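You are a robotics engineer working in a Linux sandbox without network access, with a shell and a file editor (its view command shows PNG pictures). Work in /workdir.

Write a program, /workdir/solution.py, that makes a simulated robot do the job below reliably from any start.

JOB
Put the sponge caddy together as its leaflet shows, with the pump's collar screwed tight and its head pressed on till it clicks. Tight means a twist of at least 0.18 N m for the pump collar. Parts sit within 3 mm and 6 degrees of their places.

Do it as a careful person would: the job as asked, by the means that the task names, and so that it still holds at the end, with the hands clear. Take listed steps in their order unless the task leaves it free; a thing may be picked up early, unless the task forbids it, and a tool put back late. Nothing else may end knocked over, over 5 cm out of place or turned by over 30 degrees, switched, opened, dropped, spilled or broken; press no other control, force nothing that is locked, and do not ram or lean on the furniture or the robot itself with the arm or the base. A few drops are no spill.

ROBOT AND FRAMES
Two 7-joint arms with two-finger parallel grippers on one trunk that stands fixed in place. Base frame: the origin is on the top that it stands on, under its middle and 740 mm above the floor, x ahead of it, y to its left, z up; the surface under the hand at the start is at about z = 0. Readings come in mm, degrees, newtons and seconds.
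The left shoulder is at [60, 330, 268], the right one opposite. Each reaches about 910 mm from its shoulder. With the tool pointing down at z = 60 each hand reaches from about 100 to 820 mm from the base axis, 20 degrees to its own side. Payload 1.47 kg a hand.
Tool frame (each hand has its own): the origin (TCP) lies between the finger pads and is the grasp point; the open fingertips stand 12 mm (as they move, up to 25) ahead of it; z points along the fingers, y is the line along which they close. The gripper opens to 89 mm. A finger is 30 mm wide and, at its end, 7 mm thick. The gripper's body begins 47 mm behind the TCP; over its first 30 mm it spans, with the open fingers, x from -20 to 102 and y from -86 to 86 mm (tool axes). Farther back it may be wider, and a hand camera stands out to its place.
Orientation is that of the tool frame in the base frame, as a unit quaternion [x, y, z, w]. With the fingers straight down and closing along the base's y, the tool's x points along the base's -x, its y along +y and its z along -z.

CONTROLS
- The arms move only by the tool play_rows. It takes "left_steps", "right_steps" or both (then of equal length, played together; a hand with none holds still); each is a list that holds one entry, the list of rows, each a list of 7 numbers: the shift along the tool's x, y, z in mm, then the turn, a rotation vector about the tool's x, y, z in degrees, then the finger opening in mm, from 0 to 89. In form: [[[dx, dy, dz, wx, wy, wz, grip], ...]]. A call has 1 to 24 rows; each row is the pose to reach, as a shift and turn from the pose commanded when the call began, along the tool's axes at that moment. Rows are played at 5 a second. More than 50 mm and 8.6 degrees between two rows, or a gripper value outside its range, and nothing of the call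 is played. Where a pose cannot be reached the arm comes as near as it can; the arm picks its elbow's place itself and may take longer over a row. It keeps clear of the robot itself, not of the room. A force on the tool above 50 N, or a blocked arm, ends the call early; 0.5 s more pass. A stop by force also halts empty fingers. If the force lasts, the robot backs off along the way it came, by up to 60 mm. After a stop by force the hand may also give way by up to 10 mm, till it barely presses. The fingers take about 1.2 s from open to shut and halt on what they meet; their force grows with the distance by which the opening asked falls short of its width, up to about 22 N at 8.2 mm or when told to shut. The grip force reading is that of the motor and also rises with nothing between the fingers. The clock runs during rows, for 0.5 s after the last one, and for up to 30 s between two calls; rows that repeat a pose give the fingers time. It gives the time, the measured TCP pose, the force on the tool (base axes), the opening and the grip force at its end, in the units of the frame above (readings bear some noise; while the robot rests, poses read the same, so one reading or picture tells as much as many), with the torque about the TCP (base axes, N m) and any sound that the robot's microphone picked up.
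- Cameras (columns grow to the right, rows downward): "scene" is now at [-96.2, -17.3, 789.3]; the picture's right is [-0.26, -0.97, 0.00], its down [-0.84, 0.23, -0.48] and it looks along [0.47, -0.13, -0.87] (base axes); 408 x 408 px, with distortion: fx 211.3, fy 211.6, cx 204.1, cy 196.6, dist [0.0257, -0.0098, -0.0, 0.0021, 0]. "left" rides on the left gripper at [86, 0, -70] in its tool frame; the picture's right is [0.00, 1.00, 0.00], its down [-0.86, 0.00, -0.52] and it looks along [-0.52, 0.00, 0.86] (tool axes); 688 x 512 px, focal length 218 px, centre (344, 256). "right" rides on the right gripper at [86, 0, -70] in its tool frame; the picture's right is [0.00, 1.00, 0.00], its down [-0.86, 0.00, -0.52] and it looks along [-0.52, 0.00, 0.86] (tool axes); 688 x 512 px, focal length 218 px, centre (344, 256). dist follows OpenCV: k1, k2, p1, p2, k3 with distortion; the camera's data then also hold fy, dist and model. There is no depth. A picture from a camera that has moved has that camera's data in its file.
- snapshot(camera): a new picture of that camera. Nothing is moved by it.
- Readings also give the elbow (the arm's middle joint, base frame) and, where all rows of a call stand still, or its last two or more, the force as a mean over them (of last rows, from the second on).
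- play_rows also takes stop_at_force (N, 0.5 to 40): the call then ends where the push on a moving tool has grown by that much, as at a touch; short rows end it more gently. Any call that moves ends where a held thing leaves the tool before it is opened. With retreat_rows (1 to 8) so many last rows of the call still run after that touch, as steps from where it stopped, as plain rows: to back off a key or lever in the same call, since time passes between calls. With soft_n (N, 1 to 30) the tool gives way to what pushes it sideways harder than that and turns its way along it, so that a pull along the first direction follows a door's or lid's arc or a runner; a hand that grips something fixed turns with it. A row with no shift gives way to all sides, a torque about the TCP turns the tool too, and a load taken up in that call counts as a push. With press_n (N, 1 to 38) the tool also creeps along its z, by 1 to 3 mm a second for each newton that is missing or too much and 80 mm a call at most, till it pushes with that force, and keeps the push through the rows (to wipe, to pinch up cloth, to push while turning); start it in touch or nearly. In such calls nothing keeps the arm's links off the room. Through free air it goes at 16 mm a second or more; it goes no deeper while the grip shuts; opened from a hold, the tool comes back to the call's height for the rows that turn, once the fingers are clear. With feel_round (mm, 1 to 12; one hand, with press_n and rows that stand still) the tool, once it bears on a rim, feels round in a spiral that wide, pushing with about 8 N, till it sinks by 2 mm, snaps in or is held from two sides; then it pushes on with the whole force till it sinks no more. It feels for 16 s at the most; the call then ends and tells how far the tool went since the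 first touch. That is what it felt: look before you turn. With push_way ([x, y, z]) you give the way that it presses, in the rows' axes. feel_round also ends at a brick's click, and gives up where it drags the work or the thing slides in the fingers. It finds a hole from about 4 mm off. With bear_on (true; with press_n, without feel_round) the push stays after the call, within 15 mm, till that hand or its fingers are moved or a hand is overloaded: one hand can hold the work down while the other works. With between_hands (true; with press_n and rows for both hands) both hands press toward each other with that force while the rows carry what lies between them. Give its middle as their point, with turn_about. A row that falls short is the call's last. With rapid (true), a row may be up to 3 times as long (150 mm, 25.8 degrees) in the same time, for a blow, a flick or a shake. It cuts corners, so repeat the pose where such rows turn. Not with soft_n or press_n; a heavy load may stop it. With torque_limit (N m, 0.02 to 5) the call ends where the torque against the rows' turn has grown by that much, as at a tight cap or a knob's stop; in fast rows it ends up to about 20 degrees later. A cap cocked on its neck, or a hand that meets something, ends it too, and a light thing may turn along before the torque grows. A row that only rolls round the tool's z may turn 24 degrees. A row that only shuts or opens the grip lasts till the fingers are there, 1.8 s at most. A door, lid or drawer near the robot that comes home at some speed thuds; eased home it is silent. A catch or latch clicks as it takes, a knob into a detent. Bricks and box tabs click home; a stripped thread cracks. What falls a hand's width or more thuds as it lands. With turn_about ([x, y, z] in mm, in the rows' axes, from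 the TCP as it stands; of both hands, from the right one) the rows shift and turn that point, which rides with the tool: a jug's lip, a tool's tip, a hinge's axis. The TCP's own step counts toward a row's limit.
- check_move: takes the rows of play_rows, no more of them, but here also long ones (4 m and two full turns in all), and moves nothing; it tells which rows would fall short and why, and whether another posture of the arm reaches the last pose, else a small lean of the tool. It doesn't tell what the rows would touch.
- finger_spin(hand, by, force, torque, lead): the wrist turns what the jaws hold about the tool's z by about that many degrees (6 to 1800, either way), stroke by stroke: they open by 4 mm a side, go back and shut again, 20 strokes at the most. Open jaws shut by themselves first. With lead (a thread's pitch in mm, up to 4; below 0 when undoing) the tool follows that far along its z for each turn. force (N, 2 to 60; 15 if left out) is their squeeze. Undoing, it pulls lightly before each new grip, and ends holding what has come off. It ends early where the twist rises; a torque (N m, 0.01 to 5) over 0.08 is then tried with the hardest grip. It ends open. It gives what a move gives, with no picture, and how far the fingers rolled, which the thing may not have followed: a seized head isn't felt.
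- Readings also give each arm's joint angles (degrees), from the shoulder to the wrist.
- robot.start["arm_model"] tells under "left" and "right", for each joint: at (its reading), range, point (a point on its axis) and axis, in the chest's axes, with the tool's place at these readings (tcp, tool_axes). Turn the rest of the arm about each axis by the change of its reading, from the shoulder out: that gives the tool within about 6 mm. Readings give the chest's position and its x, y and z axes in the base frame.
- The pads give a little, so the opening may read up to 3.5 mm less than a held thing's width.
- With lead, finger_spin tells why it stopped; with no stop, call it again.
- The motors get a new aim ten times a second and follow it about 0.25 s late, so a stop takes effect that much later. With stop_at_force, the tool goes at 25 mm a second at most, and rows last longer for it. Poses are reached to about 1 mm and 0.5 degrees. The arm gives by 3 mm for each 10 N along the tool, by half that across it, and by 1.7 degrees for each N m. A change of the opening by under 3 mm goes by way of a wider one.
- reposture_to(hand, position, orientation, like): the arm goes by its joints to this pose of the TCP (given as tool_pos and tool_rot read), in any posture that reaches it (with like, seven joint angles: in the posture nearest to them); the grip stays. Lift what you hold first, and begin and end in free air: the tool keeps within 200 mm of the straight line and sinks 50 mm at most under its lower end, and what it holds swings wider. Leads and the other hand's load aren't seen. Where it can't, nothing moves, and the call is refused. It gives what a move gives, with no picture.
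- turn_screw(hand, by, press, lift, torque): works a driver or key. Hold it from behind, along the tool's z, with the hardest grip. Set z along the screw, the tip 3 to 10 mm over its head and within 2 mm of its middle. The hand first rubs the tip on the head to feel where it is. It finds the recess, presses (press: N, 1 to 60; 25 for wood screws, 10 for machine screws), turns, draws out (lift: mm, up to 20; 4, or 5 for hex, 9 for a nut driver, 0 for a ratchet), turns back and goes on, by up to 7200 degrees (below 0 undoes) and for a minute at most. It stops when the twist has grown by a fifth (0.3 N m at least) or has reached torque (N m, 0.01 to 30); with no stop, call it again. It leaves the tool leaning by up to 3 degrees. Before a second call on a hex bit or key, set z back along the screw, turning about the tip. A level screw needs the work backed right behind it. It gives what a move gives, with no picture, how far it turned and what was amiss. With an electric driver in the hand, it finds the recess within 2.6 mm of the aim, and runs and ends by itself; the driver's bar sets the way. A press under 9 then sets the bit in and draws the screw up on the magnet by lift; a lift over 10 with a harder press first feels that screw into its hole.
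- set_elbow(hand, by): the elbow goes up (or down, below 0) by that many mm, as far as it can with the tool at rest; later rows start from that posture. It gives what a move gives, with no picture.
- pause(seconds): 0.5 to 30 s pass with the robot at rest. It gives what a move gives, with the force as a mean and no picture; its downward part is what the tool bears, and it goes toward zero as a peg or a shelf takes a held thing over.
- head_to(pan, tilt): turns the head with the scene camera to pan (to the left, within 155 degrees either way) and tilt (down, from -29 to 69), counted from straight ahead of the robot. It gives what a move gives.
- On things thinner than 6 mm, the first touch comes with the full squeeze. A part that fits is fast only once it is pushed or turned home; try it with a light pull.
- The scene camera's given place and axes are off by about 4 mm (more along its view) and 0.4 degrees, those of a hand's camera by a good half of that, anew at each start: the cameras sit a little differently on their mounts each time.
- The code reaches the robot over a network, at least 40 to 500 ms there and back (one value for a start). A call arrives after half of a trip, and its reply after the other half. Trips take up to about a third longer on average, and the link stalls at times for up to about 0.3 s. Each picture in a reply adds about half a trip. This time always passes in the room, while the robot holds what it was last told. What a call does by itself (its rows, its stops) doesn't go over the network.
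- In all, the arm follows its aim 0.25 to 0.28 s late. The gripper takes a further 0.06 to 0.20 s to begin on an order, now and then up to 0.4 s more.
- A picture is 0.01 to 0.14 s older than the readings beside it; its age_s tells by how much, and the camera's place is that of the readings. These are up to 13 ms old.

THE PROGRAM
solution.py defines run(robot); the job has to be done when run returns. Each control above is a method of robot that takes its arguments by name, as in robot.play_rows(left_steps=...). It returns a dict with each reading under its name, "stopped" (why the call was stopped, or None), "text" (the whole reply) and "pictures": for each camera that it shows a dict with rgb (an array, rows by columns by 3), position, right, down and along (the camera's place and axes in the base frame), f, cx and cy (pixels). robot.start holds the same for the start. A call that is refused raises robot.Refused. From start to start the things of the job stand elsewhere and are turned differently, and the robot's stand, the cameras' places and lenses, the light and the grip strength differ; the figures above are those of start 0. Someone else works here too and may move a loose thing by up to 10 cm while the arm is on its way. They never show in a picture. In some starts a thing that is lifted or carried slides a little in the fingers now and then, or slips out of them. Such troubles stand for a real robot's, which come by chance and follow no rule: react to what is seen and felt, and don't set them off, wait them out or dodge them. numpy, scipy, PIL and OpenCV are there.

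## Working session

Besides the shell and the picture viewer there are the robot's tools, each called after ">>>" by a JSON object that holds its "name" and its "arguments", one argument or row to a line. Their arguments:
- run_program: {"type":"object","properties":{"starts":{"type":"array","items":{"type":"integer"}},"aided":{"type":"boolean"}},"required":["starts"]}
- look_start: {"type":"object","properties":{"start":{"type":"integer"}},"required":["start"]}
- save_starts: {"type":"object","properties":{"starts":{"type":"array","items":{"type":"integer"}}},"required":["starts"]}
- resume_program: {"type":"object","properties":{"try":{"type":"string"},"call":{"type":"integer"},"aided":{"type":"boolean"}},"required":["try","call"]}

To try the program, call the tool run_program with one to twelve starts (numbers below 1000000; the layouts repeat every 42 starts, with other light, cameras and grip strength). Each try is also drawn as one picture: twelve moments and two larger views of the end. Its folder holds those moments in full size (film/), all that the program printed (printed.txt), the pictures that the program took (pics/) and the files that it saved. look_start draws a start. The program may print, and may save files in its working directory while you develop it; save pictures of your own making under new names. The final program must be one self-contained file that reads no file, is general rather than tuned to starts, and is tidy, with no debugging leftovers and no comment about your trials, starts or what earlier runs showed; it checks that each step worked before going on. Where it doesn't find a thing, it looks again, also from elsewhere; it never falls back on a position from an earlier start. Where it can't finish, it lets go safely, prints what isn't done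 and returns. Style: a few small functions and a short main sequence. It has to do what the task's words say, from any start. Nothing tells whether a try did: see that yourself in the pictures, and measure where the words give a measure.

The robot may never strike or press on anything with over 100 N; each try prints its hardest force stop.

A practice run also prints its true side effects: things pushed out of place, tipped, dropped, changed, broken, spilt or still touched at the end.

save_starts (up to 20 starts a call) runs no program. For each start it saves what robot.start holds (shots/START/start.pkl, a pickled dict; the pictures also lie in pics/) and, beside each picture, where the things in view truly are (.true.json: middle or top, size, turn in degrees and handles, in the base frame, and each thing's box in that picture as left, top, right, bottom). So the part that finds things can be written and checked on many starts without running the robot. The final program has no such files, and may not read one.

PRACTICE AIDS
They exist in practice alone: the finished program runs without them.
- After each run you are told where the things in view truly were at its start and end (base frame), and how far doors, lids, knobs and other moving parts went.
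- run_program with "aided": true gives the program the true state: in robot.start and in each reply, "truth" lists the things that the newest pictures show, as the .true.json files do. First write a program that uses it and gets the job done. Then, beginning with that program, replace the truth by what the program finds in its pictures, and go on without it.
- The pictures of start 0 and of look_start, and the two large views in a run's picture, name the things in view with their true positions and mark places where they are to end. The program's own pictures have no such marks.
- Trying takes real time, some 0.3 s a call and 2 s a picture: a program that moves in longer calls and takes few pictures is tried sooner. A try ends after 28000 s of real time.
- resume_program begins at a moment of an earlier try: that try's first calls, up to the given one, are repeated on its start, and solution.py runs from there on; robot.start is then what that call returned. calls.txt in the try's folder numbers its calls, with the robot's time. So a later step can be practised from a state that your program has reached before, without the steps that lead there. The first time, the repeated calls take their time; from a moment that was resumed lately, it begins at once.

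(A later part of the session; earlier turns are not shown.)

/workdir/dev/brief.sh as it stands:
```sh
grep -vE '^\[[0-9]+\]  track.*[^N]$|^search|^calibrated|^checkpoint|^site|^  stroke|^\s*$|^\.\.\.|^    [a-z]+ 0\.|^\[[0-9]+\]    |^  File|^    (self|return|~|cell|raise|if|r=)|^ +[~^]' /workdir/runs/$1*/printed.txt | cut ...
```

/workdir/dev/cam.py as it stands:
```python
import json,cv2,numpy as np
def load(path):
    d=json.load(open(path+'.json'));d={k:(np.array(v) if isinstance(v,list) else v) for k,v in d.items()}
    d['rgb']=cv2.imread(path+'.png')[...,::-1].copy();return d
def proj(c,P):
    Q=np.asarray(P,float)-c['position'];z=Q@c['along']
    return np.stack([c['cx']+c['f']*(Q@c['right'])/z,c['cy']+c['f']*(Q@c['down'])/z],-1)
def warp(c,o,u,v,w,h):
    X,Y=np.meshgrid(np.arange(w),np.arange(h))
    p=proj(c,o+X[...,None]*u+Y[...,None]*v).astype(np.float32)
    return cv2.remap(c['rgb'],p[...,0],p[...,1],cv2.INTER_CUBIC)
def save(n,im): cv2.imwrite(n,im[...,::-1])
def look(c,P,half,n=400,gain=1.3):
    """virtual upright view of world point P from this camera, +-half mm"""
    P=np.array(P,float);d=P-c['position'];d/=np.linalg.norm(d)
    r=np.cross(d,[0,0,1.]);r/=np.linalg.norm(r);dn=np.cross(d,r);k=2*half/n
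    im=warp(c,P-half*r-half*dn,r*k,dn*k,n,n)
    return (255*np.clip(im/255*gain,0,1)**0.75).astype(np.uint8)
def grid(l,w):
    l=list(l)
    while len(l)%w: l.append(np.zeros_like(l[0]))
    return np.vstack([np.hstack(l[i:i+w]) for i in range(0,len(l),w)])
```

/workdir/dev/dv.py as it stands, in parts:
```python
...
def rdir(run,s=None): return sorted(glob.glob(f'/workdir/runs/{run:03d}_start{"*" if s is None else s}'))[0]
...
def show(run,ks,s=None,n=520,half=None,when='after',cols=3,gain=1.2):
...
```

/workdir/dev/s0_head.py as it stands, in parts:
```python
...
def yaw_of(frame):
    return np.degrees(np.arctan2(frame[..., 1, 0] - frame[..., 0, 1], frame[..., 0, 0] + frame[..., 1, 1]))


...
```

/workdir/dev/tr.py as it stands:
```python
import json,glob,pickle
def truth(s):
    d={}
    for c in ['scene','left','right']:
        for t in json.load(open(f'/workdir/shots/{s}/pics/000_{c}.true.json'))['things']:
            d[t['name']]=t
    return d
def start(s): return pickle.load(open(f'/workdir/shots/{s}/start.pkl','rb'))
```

```bash
cd /workdir; grep -l 'hardest press' runs/040_*/trace.txt; sed -n '/fit the head/,/fit the pot/p' runs/040_start123/printed.txt | cut -c1-200; echo; bash dev/brief.sh 040_start122 150
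```

```text
===== fit the head
checkpoint 9 call 297
plan head  left grip 0.0 cost 0.9 (0, [67, 49, 0, 79, 0, 52, -25], 0) (0, [51, 20, 0, 100, 0, 60, 137], 0)
[93]  track head worth 1.00 [0.64] score 0.61 [ 0.5 -0.3  0. ] [0.  0.  0.5] 
gripped head 26.7 [-0.6 -0.3 -0.3]
[94]  track base worth 0.39 [0.62] score 0.71 [ 0.4 -0.8  0. ] [ 0.  -0.  -0.2] 
[95]  track collar worth 0.72 [0.38] score 0.68 [-0.1 -0.9  0. ] [-0. -0. -0.] 
[96]  track head worth 0.84 [0.43 0.35 0.41] score 0.45 [-0.7  0.3 -0.2] [-0.1 -0.3  0. ] 
[97]  track base worth 0.39 [0.61] score 0.71 [ 0.1 -0.3 -0. ] [-0.  -0.  -0.1] 
[98]  track collar worth 0.72 [0.63] score 0.74 [ 0.1 -0.6  0. ] [-0. -0.  0.] 
[99]  track head worth 0.81 [0.47 0.37 0.32] score 0.44 [-0.   0.2 -0. ] [-0.  -0.1  0. ] 
insert head [ 3.2 -2.9  0.2] [-2.6  2.  17.4] False snap
[100]  track base worth 0.67 [0.61] score 0.71 [-0.3  0.3 -0. ] [ 0.  -0.   0.1] 
[101]  track head worth 1.00 [0.38] score 0.45 [-0.4  0.6 -0. ] [-0.  -0.   0.3] 
===== fit the pot

[0]search flask 0.58 [[-0.0, 0.0, 1.0], [170.6, -141.8, -0.3]]
[1]search pot 0.63 [[0.0, -0.0, 1.0], [201.7, 30.7, -0.1]]
[2]search rail block 0.72 [[0.0, -0.0, 1.0], [524.9, -212.4, 0.0]]
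[3]search pump stand 0.59 [[0.0, -0.0, 1.0], [401.6, -6.1, -0.0]]
[4]search base 0.62 [[-0.0, -0.0, 1.0], [397.9, -204.7, 0.0]]
[5]search divider 0.59 [[-0.0, 0.0, 1.0], [445.3, -414.1, 5.0]]
[6]search tray 0.63 [[0.0, 0.0, 1.0], [305.7, 200.6, -0.0]]
[7]search brush 0.61 [[-0.0, -0.0, 1.0], [430.7, 122.3, 0.1]]
[8]search pan 0.57 [[-0.0, -0.0, 1.0], [219.8, -319.2, -0.1]]
[9]search grid 0.54 [[-0.0, -0.0, 1.0], [261.5, -479.9, -0.1]]
[10]search collar 0.7 [[-0.0, 0.0, 1.0], [598.6, 75.0, -0.1]]
[11]search head 0.57 [[0.0, -0.0, 1.0], [244.6, -90.6, -0.1]]
===== fit the pan
plan pan table left grip 2.0 cost 4.2 (0, [56, 65, 35, 58, -35, 67, -8], 0) (0, [54, 5, 0, 150, 0, 25, -156], 0)
gripped pan 2.9 [ 0.4 -0.7  0. ]
insert pan [ 0.  0. -1.] [-0.4 -0.3  0.5] True 
plan pan  left grip 1.2 cost 1.9 (0, [51, -4, 0, 160, 0, 24, 20], 0) (0, [63, 35, 0, 100, 0, 45, 49], 0)
gripped pan 13.8 [0.  0.3 0.1]
insert pan [ 1.  -0.4 -0.2] [ 0.7  0.  -0.7] True 
===== fit the grid
plan grid table left grip 2.1 cost 5.0 (45, [53, 75, 35, 60, -57, 12, 18], 0) (45, [66, 41, 0, 96, -17, 86, 164], 0)
gripped grid 11.9 [-0.4  0.2 -0.4]
insert grid [-0.3 -0.2  0.3] [ 0.4  0.7 -0.1] True 
plan grid  left grip 0.0 cost 0.7 (0, [56, 11, 0, 141, 0, 28, -34], 0) (0, [58, 42, 0, 84, 0, 53, -136], 0)
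gripped grid 12.0 [ 0.  -0.5 -0.6]
insert grid [-0.  -0.1  0.8] [0.3 0.4 0.4] True 
===== fit the divider
plan divider  right grip 0.6 cost 1.7 (2, [-12, 3, 0, 145, -3, 32, -26], 0) (0, [17, -9, 0, 152, 0, 37, -149], 0)
gripped divider 3.9 [-0.5  0.4  0.1]
insert divider [ 0.4  0.2 -0. ] [0.3 0.  0.5] True 
===== fit the flask
plan flask  right grip 0.5 cost 1.6 (15, [68, -26, 0, 167, -11, 52, 153], 0) (15, [30, -4, 0, 153, 1, 16, -3], 0)
gripped flask 51.6 [ 0.6 -0.1 -0.2]
insert flask [-0.6 -0.2 24.4] [-1.4 -0.9  0.4] True 
felt [-0.8 -0.5 -0.3] [0.3 0.  0.5]  stopped in r
insert flask [ 0.1 -0.  -0.3] [-0.6 -1.   1.2] True 
===== fit the pump
plan pump  right grip 0.0 cost 0.3 (0, [44, 7, 0, 125, 0, 47, 1], 0) (0, [30, -5, 0, 136, 0, 49, -2], 0)
gripped pump 15.9 [-0.3  1.2 -0.3]
insert pump [ 0.3  0.5 -0.1] [-1.  -0.8  1.1] True 
===== fit the collar
plan collar  right grip 0.0 cost 0.6 (0, [37, 55, 0, 68, 0, 57, -118], 0) (0, [30, -4, 0, 137, 0, 47, -1], 0)
gripped collar 35.8 [-0.3  0.   1.5]
insert collar [0.3 0.4 4.9] [-0.8 -0.5  0.2] True 
===== tighten the collar
screw left [ 66.  28.   0. 117. -84.  50. -44.] [ 30.  -3.   0. 137.  -0.  46.  28.] 0
===== fit the head
plan head  right grip 0.0 cost 1.0 (0, [53, -5, 0, 163, 0, 21, -38], 0) (0, [30, -7, 0, 134, 0, 53, -46], 0)
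gripped head 27.0 [-0.9  0.9 -0.1]
insert head [ 2.1  3.2 -5.9] [-0.2  1.6 10.1] False 
felt [  1.2  11.7 -28.4] [0.  1.  2.2]  stopped in r
insert head [ -0.1  -0.2 -13.6] [-0.6  0.6 -0.1] False 
felt [  1.   -0.  -28.6] [-0.4  0.8  6.8]  None
insert head [ -0.7  -2.1 -18.2] [-0.8  0.  -0.5] False 
[94]  track head worth 0.70 [0.28 0.25 0.23] score 0.17 [-0.2 -0.1 -0.2] [0.  0.1 0.1] UNSEEN
the head is hard to see in the fingers
[97]  track head worth 0.75 [0.29 0.27 0.21] score 0.12 [-0.4 -0.1 -0.1] [0.  0.6 0.2] UNSEEN
the head is hard to see in the fingers
insert head [ 2.2  2.6 -2.5] [-1.9  1.9 15.5] False 
felt [  0.9   8.  -28.4] [-0.7  0.6  2. ]  stopped in r
insert head [ -0.1  -0.1 -13.7] [0.9 0.5 0.3] False 
felt [ -1.6  -2.8 -28.3] [0.  1.1 8.1]  None
insert head [ -1.2  -1.5 -16.8] [ 0.7  0.6 -0.9] False 
[99]  track collar worth 0.70 [0.28] score 0.32 [ 0.  -0.3  0. ] [ 0. -0.  0.] UNSEEN
[100]  track head worth 0.73 [0.27 0.28 0.28] score 0.47 [-12.2   2.4  -7.8] [  2.3 -14.5   0.9] UNSEEN
the head is hard to see in the fingers
[102]  track collar worth 0.70 [0.27] score 0.32 [ 0.3  0.1 -0. ] [-0.  0. -0.] UNSEEN
[103]  track head worth 0.72 [0.3  0.26 0.27] score 0.15 [-0.  0.  0.] [-0.   0.1 -0.1] UNSEEN
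the head is hard to see in the fingers
insert head [ -0.4   0.1 -12.9] [0.  0.3 0.5] False 
felt [  2.9   7.3 -28. ] [-0.1  0.2  1.8]  stopped in r
insert head [ -0.4  -0.9 -13.7] [-0.3 -0.6 -0.9] False 
felt [  5.1  -2.4 -27. ] [-2.2  5.1  7.6]  None
insert head [ -0.7  -3.2 -18.6] [-0.1  1.5 -1.4] False 
the head does not go in; trying again
[106]  track head worth 0.73 [0.28 0.24 0.29] score 0.47 [ -8.5   1.1 -12.4] [ -1.8 -11.7   1. ] UNSEEN
the head is hard to see in the fingers
[109]  track head worth 0.72 [0.28 0.21 0.25] score 0.17 [0.1 0.1 0.2] [-0.   0.6 -0. ] UNSEEN
the head is hard to see in the fingers
insert head [ 1.8  1.7 -5.2] [-0.5 -0.7 13.7] False 
felt [ 1.5  3.6 -5. ] [-0.4 -1.6  8.2]  None
insert head [  0.1   1.5 -10.6] [-0.5  1.5 11.8] False 
felt [ -1.5   1.  -10.8] [1.  0.7 6.5]  None
insert head [ -0.1  -0.2 -11.1] [0.7 0.5 9.8] False 
the right hand did not get where it should: out of reach; trying again
stopped before entry [-0.2 -0.1 10.5] [ 0.4 -0.2  0.7]
stopped before entry [ 0.3 -0.3 10.8] [-0.4 -0.6  1. ]
stopped before entry [ 0.1  0.5 10.9] [-0.2 -0.6  1.5]
the head does not go in; trying again
the head cannot be set there with this grip; trying again
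the head cannot be set there with this grip; trying again
the head was let go where it touched the table; trying again
set aside head
plan head table right grip 5.8 cost 7.6 (15, [66, 13, 0, 147, 18, 6, -24], 0) (15, [57, 15, 0, 133, -11, 45, 156], 0)
gripped head 26.9 [-0.8  0.4  0.2]
the head slipped out of the fingers; trying again
plan head table left grip 4.5 cost 10.7 (6, [56, 3, 0, 153, 5, 30, 23], 16) (56, [35, 18, 0, 145, 95, 52, -153], 0)
set aside pot
plan pot table right grip 0.0 cost 1.0 (0, [69, 4, 0, 146, 0, 30, 28], 0) (0, [41, 33, 0, 103, 0, 45, 41], 0)
gripped pot 51.4 [-0.5 -0.2  0.8]
insert pot [ 1.1  0.6 -0.6] [-0.1 -0.2  0.9] True 
plan head table left grip 4.5 cost 8.1 (6, [56, 3, 0, 153, 5, 30, 23], 0) (56, [36, 15, 0, 149, 69, 60, -156], 0)
gripped head 52.8 [-0.2  1.  -0.1]
insert head [-0.2  0.1  0.5] [-0.6  1.5  0.8] True 
plan head  right grip 1.1 cost 3.0 (25, [69, 26, 0, 115, -5, 64, 48], 0) (15, [24, -14, 0, 143, 17, 43, 117], 0)
plan head  right grip 1.1 cost 2.2 (25, [70, 26, 0, 115, -9, 63, 41], 0) (15, [24, -14, 0, 143, 17, 43, 117], 0)
gripped head 27.1 [0.9 0.1 1.8]
[130]  track head worth 0.77 [0.38 0.37 0.33] score 0.33 [-0.   0.3  0. ] [-0.   0.1  0.2] UNSEEN
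the head is hard to see in the fingers
stopped before entry [ 0.9  0.6 18.5] [-0.9 -0.1  0.4]
stopped before entry [ 1.6  0.7 18.8] [-0.1  0.   0.5]
[136]  track head worth 0.77 [0.39 0.35 0.29] score 0.34 [-0.  -0.  -0.1] [ 0.   0.3 -0.1] UNSEEN
the head is hard to see in the fingers
stopped before entry [ 1.   1.  18.5] [-0.4 -0.5  1.4]
the head does not go in; trying again
the head was let go where it touched the table; trying again
plan head  left grip 0.0 cost 2.5 (0, [56, 15, 0, 137, 0, 28, 144], 0) (0, [52, 24, 0, 94, 0, 62, 128], 0)
gripped head 26.7 [-0.1 -0.3  0.1]
insert head [ 1.5 -2.5 -0.2] [-1.3  1.8 15.7] False snap
===== fit the pot
plan pot  left grip 0.0 cost 0.5 (0, [33, 23, 0, 118, 0, 39, 3], 0) (0, [63, 57, 0, 59, 0, 64, -56], 0)
gripped pot 51.5 [0.5 0.1 0.5]
insert pot [ 0.1 -0.7 24. ] [ 0.7  0.7 -0.8] True 
felt [ 0.   0.5 -0.1] [-0.4  0.3  1.5]  stopped in r
insert pot [ 0.1 -0.1 -0.1] [0.5 0.5 0.7] True 
===== fit the brush
plan brush  left grip 0.0 cost 0.5 (0, [29, 7, 0, 138, 0, 36, 6], 0) (0, [63, 55, 0, 58, 0, 67, 4], 0)
gripped brush 31.7 [0.4 0.  0.4]
insert brush [ 1.1 -0.6 -0.7] [ 0.3  0.6 -0.3] True 
===== fit the rail
plan rail  right grip 0.0 cost 1.2 (29, [11, 31, 0, 86, 6, 91, 102], 0) (30, [10, 14, 0, 112, 12, 82, 109], 0)
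gripped rail 13.6 [-0.1  0.5  0.7]
insert rail [-0.1 -0.5  0.1] [-0.3  0.1  0.5] True 
The caddy is put together.
```

```bash
cd /workdir/dev; grep -n "def event" -A25 dv.py; grep -n "def show" -A25 dv.py; grep -n "^HEAD" -B1 -A8 s1_shapes.py; cat > t66.py <<'EOF'
from dv import *
for k in (11,92,93,96,99,101,127):
    e=pickle.load(open(f'{rdir(40,123)}/e{k:03d}.pkl','rb'))
    print(k,e['thing'],*[ (p[:3,3].round(1),yaw_of(p).round(1)) for p in (e['after']['poses']['head'][0],e['after']['poses']['base'][0])])
EOF
python3 t66.py; sed -n '/^29[89] /,/^31[5] /p' ../runs/040_start123/trace.txt | cut -c1-250
```

```text
60:def event(run,k,s=None,when='after'):
61-    """-> entry, scene (with state), things, views"""
62-    d=rdir(run,s);e=pickle.load(open(f'{d}/e{k:03d}.pkl','rb'));st=e[when];s=int(d.split('start')[-1])
63-    views=[loadview(d,n,st['errors']) for n in e['views']];cm=cams(s%42)
64-    for v in views: cm[v.hand]=v.camera
65-    for v in views: v.camera=cm[v.hand]
66-    for h in cm: cm[h].error=st['errors'][h].copy()
67-    things=make_things();sc=Scene([A_(tr.start(s%42),h,cm[h]) for h in cm],list(things.values()),st['mat'])
68-    for n,(p,f) in st['poses'].items():
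69-        if n in things: things[n].pose,things[n].fitted=p,f
70-    return e,sc,things,views
71-def show(run,ks,s=None,n=520,half=None,when='after',cols=3,gain=1.2):
72-    ims=[]
73-    for k in ks:
74-        e,sc,th,vs=event(run,k,s,when);t=th[e['thing']]
75-        im=overlay(vs[-1],[(t.shape,t.pose)],t.middle,half or norm(t.shape.size)*0.62,n,[(o.shape,o.pose) for o in sc.known([t])],gain)
76-        cv2.putText(im,f"{k} {t.name}",(5,20),0,0.6,(255,255,0),2);ims.append(im)
77-    while len(ims)%cols: ims.append(ims[0]*0)
78-    cv2.imwrite('/workdir/dev/a.png',np.vstack([np.hstack(ims[i:i+cols]) for i in range(0,len(ims),cols)])[...,::-1])
71:def show(run,ks,s=None,n=520,half=None,when='after',cols=3,gain=1.2):
72-    ims=[]
73-    for k in ks:
74-        e,sc,th,vs=event(run,k,s,when);t=th[e['thing']]
75-        im=overlay(vs[-1],[(t.shape,t.pose)],t.middle,half or norm(t.shape.size)*0.62,n,[(o.shape,o.pose) for o in sc.known([t])],gain)
76-        cv2.putText(im,f"{k} {t.name}",(5,20),0,0.6,(255,255,0),2);ims.append(im)
77-    while len(ims)%cols: ims.append(ims[0]*0)
78-    cv2.imwrite('/workdir/dev/a.png',np.vstack([np.hstack(ims[i:i+cols]) for i in range(0,len(ims),cols)])[...,::-1])
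257-               lies=[SIDE, TOP], leans=30)
258:HEAD = Shape("black", [Turned([(3.9, 0), (11.4, 0), (11.4, 13.5), (13.2, 13.5), (13.2, 19.8), (0, 21), (0, 12), (3.9, 12)]),
259-                       rod((12, 0, 17), (40, 0, 17), 3.4)], mark=(0, 0, 12),
260-             lies=[(-0.25, 0.96, 0.16), (-0.25, -0.96, 0.16), TOP], leans=20)
261-POT = Shape("teal", [Turned([(0, 0), (25.9, 0), (25.9, 47.8), (22.8, 47.8), (22.8, 4), (0, 4)])], 0, lies=[SIDE, TOP])
262-BRUSH = Shape("wood bristle", [Turned([(0, 0), (19.6, 0), (19, 25.5), (20.4, 25.5), (20.4, 36), (11, 44), (10.6, 50),
263-                                       (12.8, 56), (15.9, 61), (15.9, 73), (14.6, 76), (12, 78.2), (7, 79.6), (0, 80)])],
264-              0, lies=[(1, 0, -0.07)])
265-RAIL = Shape("teal steel", [*[rod((x, 0, 0), (x, 0, 120), 4) for x in (-98, 98)],
266-                            *[rod((x * 98, 0, 120), (x * 83, 0, 135), 4) for x in (-1, 1)],
11 head (array([ 317.6, -267.7,    0. ]), np.float64(88.9)) (array([ 411.9, -185.1,    0. ]), np.float64(-93.4))
92 collar (array([ 317.8, -267.7,   -0.1]), np.float64(88.6)) (array([ 412.4, -185.3,    0. ]), np.float64(-93.5))
93 head (array([ 318.4, -268. ,   -0.1]), np.float64(89.1)) (array([ 412.4, -185.3,    0. ]), np.float64(-93.5))
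96 head (array([ 417.9, -104.9,  187.9]), np.float64(-93.6)) (array([ 412.9, -186.1,    0. ]), np.float64(-93.6))
99 head (array([ 416.7, -106.2,  164.7]), np.float64(-93.6)) (array([ 413. , -186.3,    0. ]), np.float64(-93.7))
101 head (array([ 417.9, -105.8,  149.7]), np.float64(-93.4)) (array([ 412.7, -186. ,    0. ]), np.float64(-93.6))
127 rail (array([ 417.5, -106. ,  149.7]), np.float64(-93.6)) (array([ 412.2, -185.9,    0. ]), np.float64(-93.6))
298 l play  1 [0.0, 0.0, 0.0, -0.0, -0.0, 0.0, 38.4] -> [246.7, 552.5, 538.2] F [0.1, 0.8, 0.4] T [-0.04, 0.0, 0.02] w 38.1 q [-51, -21, 0, 84, 0, 117, 0] 
299 r repo  1 [] -> [332.1, -429.1, 538.4] F [0.8, -0.1, -0.9] T [0.0, 0.01, -0.02] w 68.0 q [-19, -21, -1, 84, 0, 117, 0] 
300 r play  3 [0.4, -0.2, 0.4, -0.1, -0.1, 0.1, 68.0] -> [333.4, -429.2, 537.2] F [-0.3, 0.6, 0.5] T [0.01, 0.01, -0.01] w 68.0 q [-19, -21, -1, 84, 0, 117, 0] 
301 l repo  1 [] -> [582.7, 256.1, 368.8] F [-0.8, -0.8, 0.5] T [0.02, 0.05, -0.03] w 38.1 q [8, 11, 0, 80, 0, 89, -13] 
302 l repo  1 [] -> [318.1, -266.8, 97.3] F [1.0, 0.6, 0.5] T [-0.01, 0.0, 0.01] w 38.1 q [65, 43, 2, 77, -1, 60, -24] 
303 l play  3 [0.6, 0.3, 0.3, 0.1, -0.2, 0.1, 38.4] -> [317.7, -268.6, 96.0] F [0.1, -0.4, 0.0] T [0.0, 0.03, 0.01] w 38.1 q [66, 44, 2, 76, -2, 60, -24] 
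305 l play  3 [-0.0, -0.6, 34.7, -0.1, 0.1, -0.6, 38.4] -> [317.4, -267.5, 64.2] F [0.2, -0.3, 0.1] T [-0.03, -0.01, 0.01] w 38.1 q [66, 46, 2, 78, -2, 56, -23] 
306 l play {'stop_at_force': 5} 10 [0.4, -0.8, 37.2, -0.2, 0.3, -0.1, 38.4] -> [319.7, -268.2, 25.1] F [-0.1, -0.2, 0.5] T [-0.02, -0.03, 0.0] w 38.1 q [65, 49, 2, 78, -2, 52, -24] 
307 l play  1 [0.0, 0.0, -0.0, -0.0, -0.0, 0.0, 0.0] -> [319.7, -268.2, 25.2] F [-0.6, -0.3, -0.3] T [0.02, 0.0, -0.03] w 26.7 q [65, 49, 2, 78, -2, 52, -24] 
308 l play  5 [0.3, -0.0, -60.1, -0.0, -0.0, 0.0, 0.0] -> [319.7, -267.0, 84.5] F [-0.6, 0.4, 0.2] T [-0.02, 0.01, 0.0] w 26.7 q [65, 44, 2, 77, -2, 59, -24] 
309 l repo  1 [] -> [417.7, -103.8, 213.3] F [0.4, 0.4, 0.8] T [0.02, 0.02, -0.01] w 26.4 q [53, 18, -2, 96, 1, 66, 136] 
310 l play  3 [-0.0, -0.2, 0.5, -0.1, 0.0, -0.0, 0.0] -> [417.7, -103.7, 213.0] F [0.2, 0.0, -0.8] T [0.02, -0.02, -0.04] w 26.4 q [53, 18, -2, 96, 1, 66, 136] 
312 l play {'stop_at_force': 5} 8 [-0.7, 0.3, 22.1, 0.0, 0.4, 0.1, 0.0] -> [416.2, -105.1, 189.8] F [0.4, 0.3, 0.3] T [0.01, 0.01, 0.03] w 26.4 q [53, 20, -2, 98, 0, 63, 137] 
314 l play  3 [-0.1, 1.8, -0.9, 0.1, 0.1, 0.1, 0.0] -> [418.3, -105.0, 189.6] F [0.6, 0.6, -0.6] T [-0.02, 0.02, 0.01] w 26.4 q [53, 20, -2, 98, 0, 63, 137] 
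315 l play {'stop_at_force': 22} 10 [-0.4, -0.1, 28.6, 0.0, 0.0, 0.0, 0.0] -> [421.2, -108.3, 174.9] F [-2.6, 2.0, 17.4] T [0.03, 0.08, 0.01] w 26.4 q [53, 21, -2, 99, 1, 60, 136] {'heard': 'snap'}
```

```bash
cd /workdir/dev; sed -n '/^315 /,/^321 /p' ../runs/040_start123/trace.txt | cut -c1-250; python3 -c "
from dv import *
show(40,[93,96,99,101],123,n=600,cols=2,gain=1.6)"
```

```text
315 l play {'stop_at_force': 22} 10 [-0.4, -0.1, 28.6, 0.0, 0.0, 0.0, 0.0] -> [421.2, -108.3, 174.9] F [-2.6, 2.0, 17.4] T [0.03, 0.08, 0.01] w 26.4 q [53, 21, -2, 99, 1, 60, 136] {'heard': 'snap'}
316 l play  3 [0.6, -0.9, -6.2, -0.0, 0.0, 0.0, 0.0] -> [418.8, -105.7, 174.5] F [-0.4, 1.6, 7.1] T [-0.03, 0.03, -0.01] w 26.4 q [53, 21, -2, 99, 1, 60, 136] 
317 l play  3 [0.5, -0.1, -2.1, 0.0, -0.0, -0.0, 0.0] -> [417.7, -104.9, 174.5] F [-0.8, 0.9, 3.9] T [0.02, 0.02, -0.04] w 26.4 q [53, 20, -2, 99, 1, 60, 137] 
318 l play  3 [0.2, -0.2, -0.8, -0.0, 0.0, 0.0, 0.0] -> [417.9, -104.7, 174.6] F [-0.9, -0.2, 3.3] T [-0.02, 0.01, 0.04] w 26.4 q [53, 20, -2, 99, 1, 60, 136] 
319 l play  1 [0.0, 0.0, 0.0, -0.0, 0.0, -0.0, 38.4] -> [418.4, -103.6, 172.4] F [-0.4, -1.0, 0.2] T [0.02, 0.01, -0.05] w 37.8 q [53, 20, -2, 100, 1, 60, 136] 
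320 l play  7 [0.0, 0.0, -70.0, 0.0, 0.0, -0.0, 38.4] -> [419.0, -103.6, 241.0] F [0.4, 0.2, 0.3] T [0.05, -0.02, 0.01] w 37.8 q [52, 18, -2, 92, 0, 70, 136] 
322 l repo  1 [] -> [348.5, 3.4, 151.2] F [-0.3, 0.0, 0.0] T [-0.01, 0.01, 0.03] w 37.8 q [43, -1, 6, 131, 0, 50, 19] 
323 l play  3 [0.1, 0.1, 29.8, -0.1, 0.1, -0.3, 38.4] -> [348.5, 3.1, 121.8] F [-0.6, -0.4, 0.2] T [0.04, -0.01, 0.02] w 37.8 q [43, 2, 6, 133, 0, 44, 20] 
324 l play  1 [0.0, 0.0, 0.0, 0.0, -0.0, 0.0, 64.0] -> [348.5, 3.1, 121.8] F [-0.3, 0.6, 1.5] T [-0.01, -0.03, -0.01] w 64.0 q [43, 2, 6, 133, 0, 44, 20] 
326 l play  3 [0.1, 0.1, 35.2, -0.1, -0.0, 0.2, 64.0] -> [349.2, 2.7, 86.7] F [0.2, 0.7, 0.8] T [-0.03, 0.01, 0.03] w 64.0 q [43, 7, 6, 135, -1, 39, 20] 
327 l play {'stop_at_force': 5} 10 [-0.2, 0.0, 35.1, -0.0, 0.0, 0.1, 64.0] -> [347.6, 2.5, 50.6] F [0.9, 0.2, -0.2] T [0.01, -0.02, -0.01] w 64.0 q [47, 12, 1, 136, -1, 32, 20] 
328 l play  1 [0.0, 0.0, 0.0, -0.0, -0.0, -0.0, 0.0] -> [347.6, 2.5, 50.7] F [0.5, -0.3, 0.9] T [0.03, -0.01, 0.01] w 51.5 q [47, 12, 1, 136, -1, 32, 20] 
329 l play  11 [-0.1, 0.3, -164.7, 0.1, 0.0, 0.1, 0.0] -> [346.1, 3.3, 214.6] F [-0.3, -0.2, -1.0] T [0.0, -0.03, 0.02] w 51.5 q [46, -6, 2, 126, 0, 60, 19] 
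330 l repo  1 [] -> [407.7, -267.0, 215.3] F [-0.5, -0.5, -0.6] T [-0.01, -0.01, -0.02] w 51.5 q [59, 55, 2, 36, -2, 89, -18] 
331 l play  6 [-0.1, 0.0, 105.8, 0.2, -0.1, 0.2, 0.0] -> [408.7, -270.7, 105.8] F [0.1, -0.3, -1.2] T [0.01, -0.01, 0.01] w 51.5 q [59, 55, 3, 55, -3, 70, -18] 
333 l play {'stop_at_force': 5} 9 [-3.8, 0.2, 16.8, -0.3, 0.0, 0.0, 0.0] -> [406.9, -263.6, 91.5] F [0.5, -0.1, 0.6] T [-0.02, 0.01, -0.02] w 51.5 q [58, 54, 3, 59, -3, 67, -18] 
335 l play  3 [3.7, -0.3, 2.3, 0.1, -0.0, -0.0, 0.0] -> [408.5, -267.3, 89.5] F [-0.2, 0.1, 0.0] T [-0.02, -0.01, 0.02] w 51.5 q [58, 55, 3, 57, -3, 68, -18] 
336 l play {'stop_at_force': 4} 11 [0.1, 0.2, 34.9, 0.0, -0.0, -0.0, 0.0] -> [408.5, -266.7, 83.4] F [0.0, 0.7, -0.8] T [0.02, 0.01, 0.0] w 51.5 q [58, 55, 3, 58, -3, 67, -18] {'stopped': "stopped in row 4 (left hand): the force on the tool changed b
338 l play {'press_n': 5, 'feel_round': 2} 1 [-0.0, -0.0, 0.0, -0.0, -0.0, -0.0, 0.0] -> [407.5, -265.7, 58.8] F [0.3, 0.1, 0.3] T [0.01, -0.01, -0.02] w 51.5 q [58, 56, 3, 60, -3, 64, -18] {'stopped': 'stopped in row 1 (left hand): it sank and bears
339 l play {'stop_at_force': 4} 4 [0.0, -0.0, 4.3, 0.0, 0.0, 0.0, 0.0] -> [407.5, -265.8, 58.8] F [-0.1, -0.1, 1.4] T [0.02, 0.0, 0.03] w 51.5 q [58, 56, 3, 60, -3, 64, -18] {'stopped': "stopped in row 3 (left hand): the force on the tool changed by 
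340 l play  1 [0.0, 0.0, 0.0, 0.0, 0.0, 0.0, 64.0] -> [407.5, -265.8, 58.7] F [-0.5, 0.5, -0.7] T [-0.02, 0.02, -0.02] w 63.6 q [58, 56, 3, 60, -3, 64, -18] 
341 l play  7 [0.0, 0.0, -69.9, 0.0, 0.0, 0.0, 64.0] -> [408.0, -265.2, 127.8] F [-0.2, -0.1, -0.6] T [-0.01, 0.01, 0.01] w 63.6 q [58, 52, 4, 56, -3, 72, -18] 
343 l play  1 [0.0, 0.0, 0.0, 0.0, 0.0, 0.0, 43.0] -> [407.8, -265.2, 128.8] F [-0.8, -1.2, 0.6] T [0.02, 0.0, 0.01] w 42.7 q [58, 52, 4, 56, -3, 72, -18] 
344 l repo  1 [] -> [191.6, -78.3, 144.5] F [0.1, 0.4, 0.1] T [-0.03, 0.01, -0.04] w 42.7 q [67, -1, 5, 133, 0, 48, 3] 
345 l play  3 [0.7, 0.2, 0.7, -0.2, 0.0, 0.0, 43.0] -> [192.1, -80.6, 142.8] F [0.3, -0.1, -0.4] T [0.0, -0.02, 0.02] w 42.7 q [67, -1, 5, 133, 0, 48, 3] 
347 l play  3 [-0.1, -0.6, 34.7, 0.1, -0.0, 0.1, 43.0] -> [192.3, -79.4, 108.9] F [-0.7, -0.2, -0.3] T [0.0, -0.01, 0.01] w 42.7 q [67, 3, 5, 135, 0, 42, 3] 
348 l play {'stop_at_force': 5} 10 [-0.0, -0.1, 35.0, 0.1, -0.0, 0.0, 43.0] -> [193.1, -79.5, 72.6] F [-0.2, 0.6, 0.8] T [-0.04, -0.05, -0.02] w 42.7 q [67, 8, 5, 137, -1, 36, 3] 
349 l play  1 [0.0, 0.0, 0.0, 0.0, 0.0, -0.0, 0.0] -> [192.9, -79.9, 72.5] F [-0.8, 0.3, -0.5] T [0.05, -0.04, 0.0] w 31.1 q [67, 8, 5, 136, -1, 36, 4] 
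350 l play  1 [0.4, -0.1, -14.4, 0.1, -0.2, 0.0, 0.0] -> [192.4, -78.7, 87.2] F [-0.1, 0.3, 0.1] T [0.03, 0.01, 0.02] w 31.1 q [67, 6, 5, 136, -1, 38, 4] 
351 l repo  1 [] -> [408.3, -266.6, 154.3] F [1.2, 0.1, 0.0] T [0.06, 0.01, 0.05] w 31.1 q [60, 52, 0, 52, 0, 76, -4] 
352 l play  3 [0.2, 0.7, 0.0, -0.0, -0.0, 0.0, 0.0] -> [407.0, -268.2, 153.7] F [-0.2, -0.4, 0.1] T [0.0, -0.01, 0.02] w 31.1 q [60, 52, 0, 51, 0, 76, -4] 
354 l play {'stop_at_force': 5} 8 [0.5, -0.3, 21.3, -0.0, -0.7, -0.0, 0.0] -> [408.0, -267.3, 133.7] F [1.3, 0.3, -0.1] T [0.0, -0.01, -0.03] w 31.1 q [60, 54, 0, 52, 0, 75, -4] 
356 l play  3 [0.3, -0.2, 0.5, 0.1, -0.3, -0.0, 0.0] -> [408.1, -267.3, 133.7] F [1.0, 0.2, -0.3] T [0.02, -0.02, 0.01] w 31.1 q [60, 54, 0, 52, 0, 75, -4] 
357 l play {'stop_at_force': 4} 16 [1.0, 0.1, 53.1, -0.0, -0.1, 0.0, 0.0] -> [408.7, -268.3, 84.3] F [-0.1, 0.1, 0.3] T [-0.02, -0.03, -0.03] w 31.1 q [60, 56, 1, 56, -1, 68, -4] {'stopped': "stopped in row 15 (left hand): the force on the tool chang
358 l play  1 [-0.0, -0.0, 0.0, -0.0, 0.0, -0.0, 43.0] -> [408.7, -268.3, 84.2] F [-0.2, -1.0, 0.0] T [-0.03, 0.02, 0.01] w 42.6 q [60, 56, 1, 56, -1, 68, -4] 
359 l play  7 [0.0, 0.0, -69.9, -0.0, 0.0, -0.0, 43.0] -> [409.4, -267.5, 155.8] F [0.5, 0.0, 0.2] T [-0.03, 0.01, -0.03] w 42.6 q [59, 54, 1, 48, -1, 78, -4] 
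361 r play  1 [0.0, 0.0, 0.0, 0.0, -0.0, -0.0, 26.0] -> [333.4, -429.2, 537.2] F [-0.3, 0.3, -0.2] T [0.0, -0.01, 0.0] w 26.1 q [-19, -21, -1, 84, 0, 117, 0] 
362 l repo  1 [] -> [595.3, 285.1, 408.4] F [0.5, 0.0, 0.0] T [-0.02, 0.01, 0.0] w 42.6 q [5, 16, 0, 66, 0, 98, -2] 
363 l repo  1 [] -> [245.4, 552.2, 538.5] F [-0.1, 0.5, 0.8] T [0.02, 0.02, -0.01] w 42.6 q [-51, -21, 0, 84, 0, 117, 0] 
364 l play  3 [0.7, 0.7, 0.5, 0.2, -0.2, 0.2, 43.0] -> [247.0, 552.7, 537.1] F [-1.3, 0.6, 0.3] T [0.0, 0.01, 0.01] w 42.6 q [-51, -21, 1, 84, 0, 117, 0] 
365 r repo  1 [] -> [571.0, -194.8, 211.7] F [0.4, -0.5, 0.4] T [0.0, 0.02, -0.01] w 26.1 q [13, 40, -2, 62, 7, 106, 102] 
366 r play  3 [0.2, -0.6, -0.2, 0.0, -0.1, -0.0, 26.0] -> [571.7, -194.9, 211.9] F [0.3, 0.3, 0.2] T [0.01, 0.0, 0.0] w 26.1 q [13, 40, -2, 62, 7, 107, 102] 
368 r play  3 [-0.2, -0.3, 35.0, -0.1, 0.1, 0.0, 26.0] -> [555.0, -193.5, 182.2] F [1.2, -0.4, -0.3] T [-0.03, 0.03, 0.0] w 26.1 q [14, 36, -2, 73, 7, 100, 101] 
369 r play {'stop_at_force': 5} 10 [0.4, -0.1, 35.4, -0.0, 0.0, 0.0, 26.0] -> [537.3, -195.2, 150.1] F [-0.2, -0.4, 0.8] T [0.0, 0.0, 0.02] w 26.1 q [14, 34, -2, 83, 7, 93, 101] 
370 r play  1 [0.0, 0.0, 0.0, 0.0, 0.0, 0.0, 0.0] -> [537.4, -195.2, 150.1] F [-0.3, 0.3, 0.0] T [0.0, 0.02, -0.02] w 13.7 q [14, 34, -2, 83, 7, 93, 101] 
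371 r play  3 [0.2, 22.0, -39.1, 0.0, -0.0, -0.0, 0.0] -> [537.6, -195.5, 195.3] F [0.1, 1.7, -0.8] T [0.01, 0.02, 0.02] w 13.7 q [14, 32, -2, 78, 7, 99, 101] 
372 r repo  1 [] -> [459.8, -189.2, 206.7] F [-0.6, 0.0, 0.2] T [0.0, 0.0, -0.03] w 13.7 q [16, 16, -2, 100, 9, 93, 106] 
373 r play  3 [-0.1, -0.4, -0.1, -0.2, 0.0, 0.0, 0.0] -> [460.9, -189.7, 207.0] F [0.7, 1.2, -0.1] T [-0.01, -0.02, 0.0] w 13.7 q [16, 16, -2, 100, 9, 93, 106] 
375 r play {'stop_at_force': 5} 8 [0.2, -9.8, 18.1, 0.0, 0.0, 0.0, 0.0] -> [460.6, -188.8, 185.1] F [0.4, 0.2, -1.2] T [-0.02, -0.01, 0.04] w 13.7 q [16, 17, -2, 102, 9, 90, 105] 
377 r play  3 [0.1, 0.6, 0.1, -0.1, -0.0, 0.0, 0.0] -> [460.7, -188.8, 185.2] F [-0.2, -0.8, -0.4] T [0.02, 0.01, 0.01] w 13.7 q [16, 17, -2, 102, 9, 90, 105] 
378 r play {'stop_at_force': 4} 12 [0.2, -17.9, 31.8, -0.0, 0.0, 0.0, 0.0] -> [458.9, -189.4, 153.9] F [-0.2, -1.3, 0.5] T [0.0, 0.01, 0.0] w 13.7 q [16, 19, -2, 104, 9, 86, 105] {'stopped': "stopped in row 11 (right hand): the force on the tool chan
379 r play  1 [0.0, 0.0, 0.0, -0.0, 0.0, 0.0, 26.0] -> [458.9, -189.3, 153.8] F [-0.4, 0.0, 0.6] T [0.01, 0.0, -0.01] w 25.5 q [16, 19, -2, 104, 9, 86, 105] 
380 r play  7 [-0.1, -0.0, -69.9, -0.0, 0.0, 0.0, 26.0] -> [494.3, -190.1, 213.8] F [-0.5, 0.1, -1.3] T [-0.01, 0.05, -0.03] w 25.5 q [15, 23, -2, 89, 9, 98, 105] 
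382 r repo  1 [] -> [332.0, -428.6, 538.5] F [-1.1, -0.6, -0.3] T [0.01, -0.01, 0.01] w 25.5 q [-19, -21, 0, 84, 0, 117, 1] 
383 r play  3 [0.6, 0.3, 0.5, 0.2, 0.1, -0.2, 26.0] -> [332.8, -428.8, 538.0] F [0.1, 0.1, -0.1] T [-0.02, -0.02, 0.02] w 25.5 q [-19, -21, -1, 84, 0, 117, 0] 
```

View /workdir/dev/a.png

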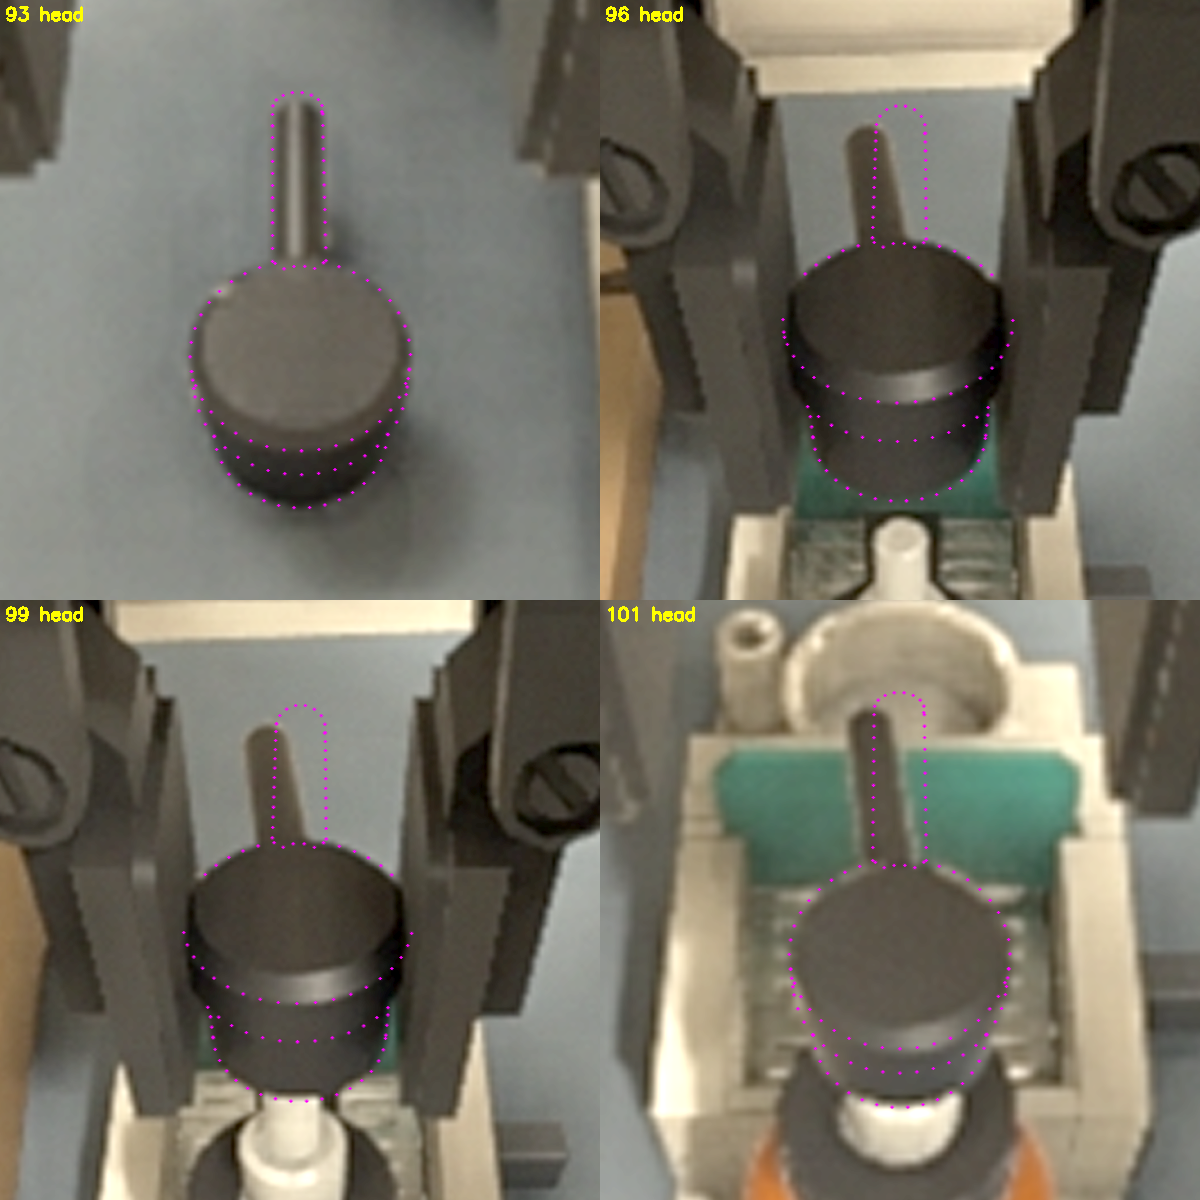

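```bash
cd /workdir/dev; sed -n '/fit the head/,/head does not go in/p' ../runs/040_start122/printed.txt | cut -c1-150 | head -24; python3 -c "
from dv import *
show(40,[85,88,91,94,100,106],122,n=500,cols=3,gain=1.6,half=45)"
```

```text
===== fit the head
checkpoint 9 call 282
plan head  right grip 0.0 cost 1.0 (0, [53, -5, 0, 163, 0, 21, -38], 0) (0, [30, -7, 0, 134, 0, 53, -46], 0)
[85]  track head worth 1.00 [0.59] score 0.64 [ 0.1  0.2 -0. ] [-0.   0.  -0.4] 
gripped head 27.0 [-0.9  0.9 -0.1]
[86]  track base worth 0.42 [0.57 0.35] score 0.52 [0.7 0.5 0. ] [ 0.  -0.  -0.1] 
[87]  track collar worth 0.73 [0.55] score 0.65 [-0.3 -0.4  0. ] [0. 0. 0.] 
[88]  track head worth 0.81 [0.46 0.37 0.32] score 0.48 [-0.5  0.1 -0.5] [-0.  -0.2 -0. ] 
[89]  track base worth 0.38 [0.59] score 0.53 [-0.2  0.   0. ] [ 0. -0. -0.] 
[90]  track collar worth 0.72 [0.57] score 0.72 [ 0.1 -0.1  0. ] [0. 0. 0.] 
[91]  track head worth 0.80 [0.45 0.37 0.46] score 0.66 [-3.5  0.   4. ] [-1.4  1.3 13.4] 
insert head [ 2.1  3.2 -5.9] [-0.2  1.6 10.1] False 
felt [  1.2  11.7 -28.4] [0.  1.  2.2]  stopped in r
insert head [ -0.1  -0.2 -13.6] [-0.6  0.6 -0.1] False 
felt [  1.   -0.  -28.6] [-0.4  0.8  6.8]  None
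insert head [ -0.7  -2.1 -18.2] [-0.8  0.  -0.5] False 
[92]  track base worth 0.42 [0.6] score 0.72 [0.  0.3 0. ] [0.  0.  0.1] 
[93]  track collar worth 0.73 [0.52] score 0.74 [0.3 0.1 0. ] [0. 0. 0.] 
[94]  track head worth 0.70 [0.28 0.25 0.23] score 0.17 [-0.2 -0.1 -0.2] [0.  0.1 0.1] UNSEEN
the head is hard to see in the fingers
[95]  track base worth 0.45 [0.57 0.27] score 0.69 [-0.2 -0.   0. ] [ 0. -0. -0.] 
[96]  track collar worth 0.70 [0.56] score 0.77 [-0.1 -0.   0. ] [0. 0. 0.] 
[97]  track head worth 0.75 [0.29 0.27 0.21] score 0.12 [-0.4 -0.1 -0.1] [0.  0.6 0.2] UNSEEN
the head is hard to see in the fingers
```

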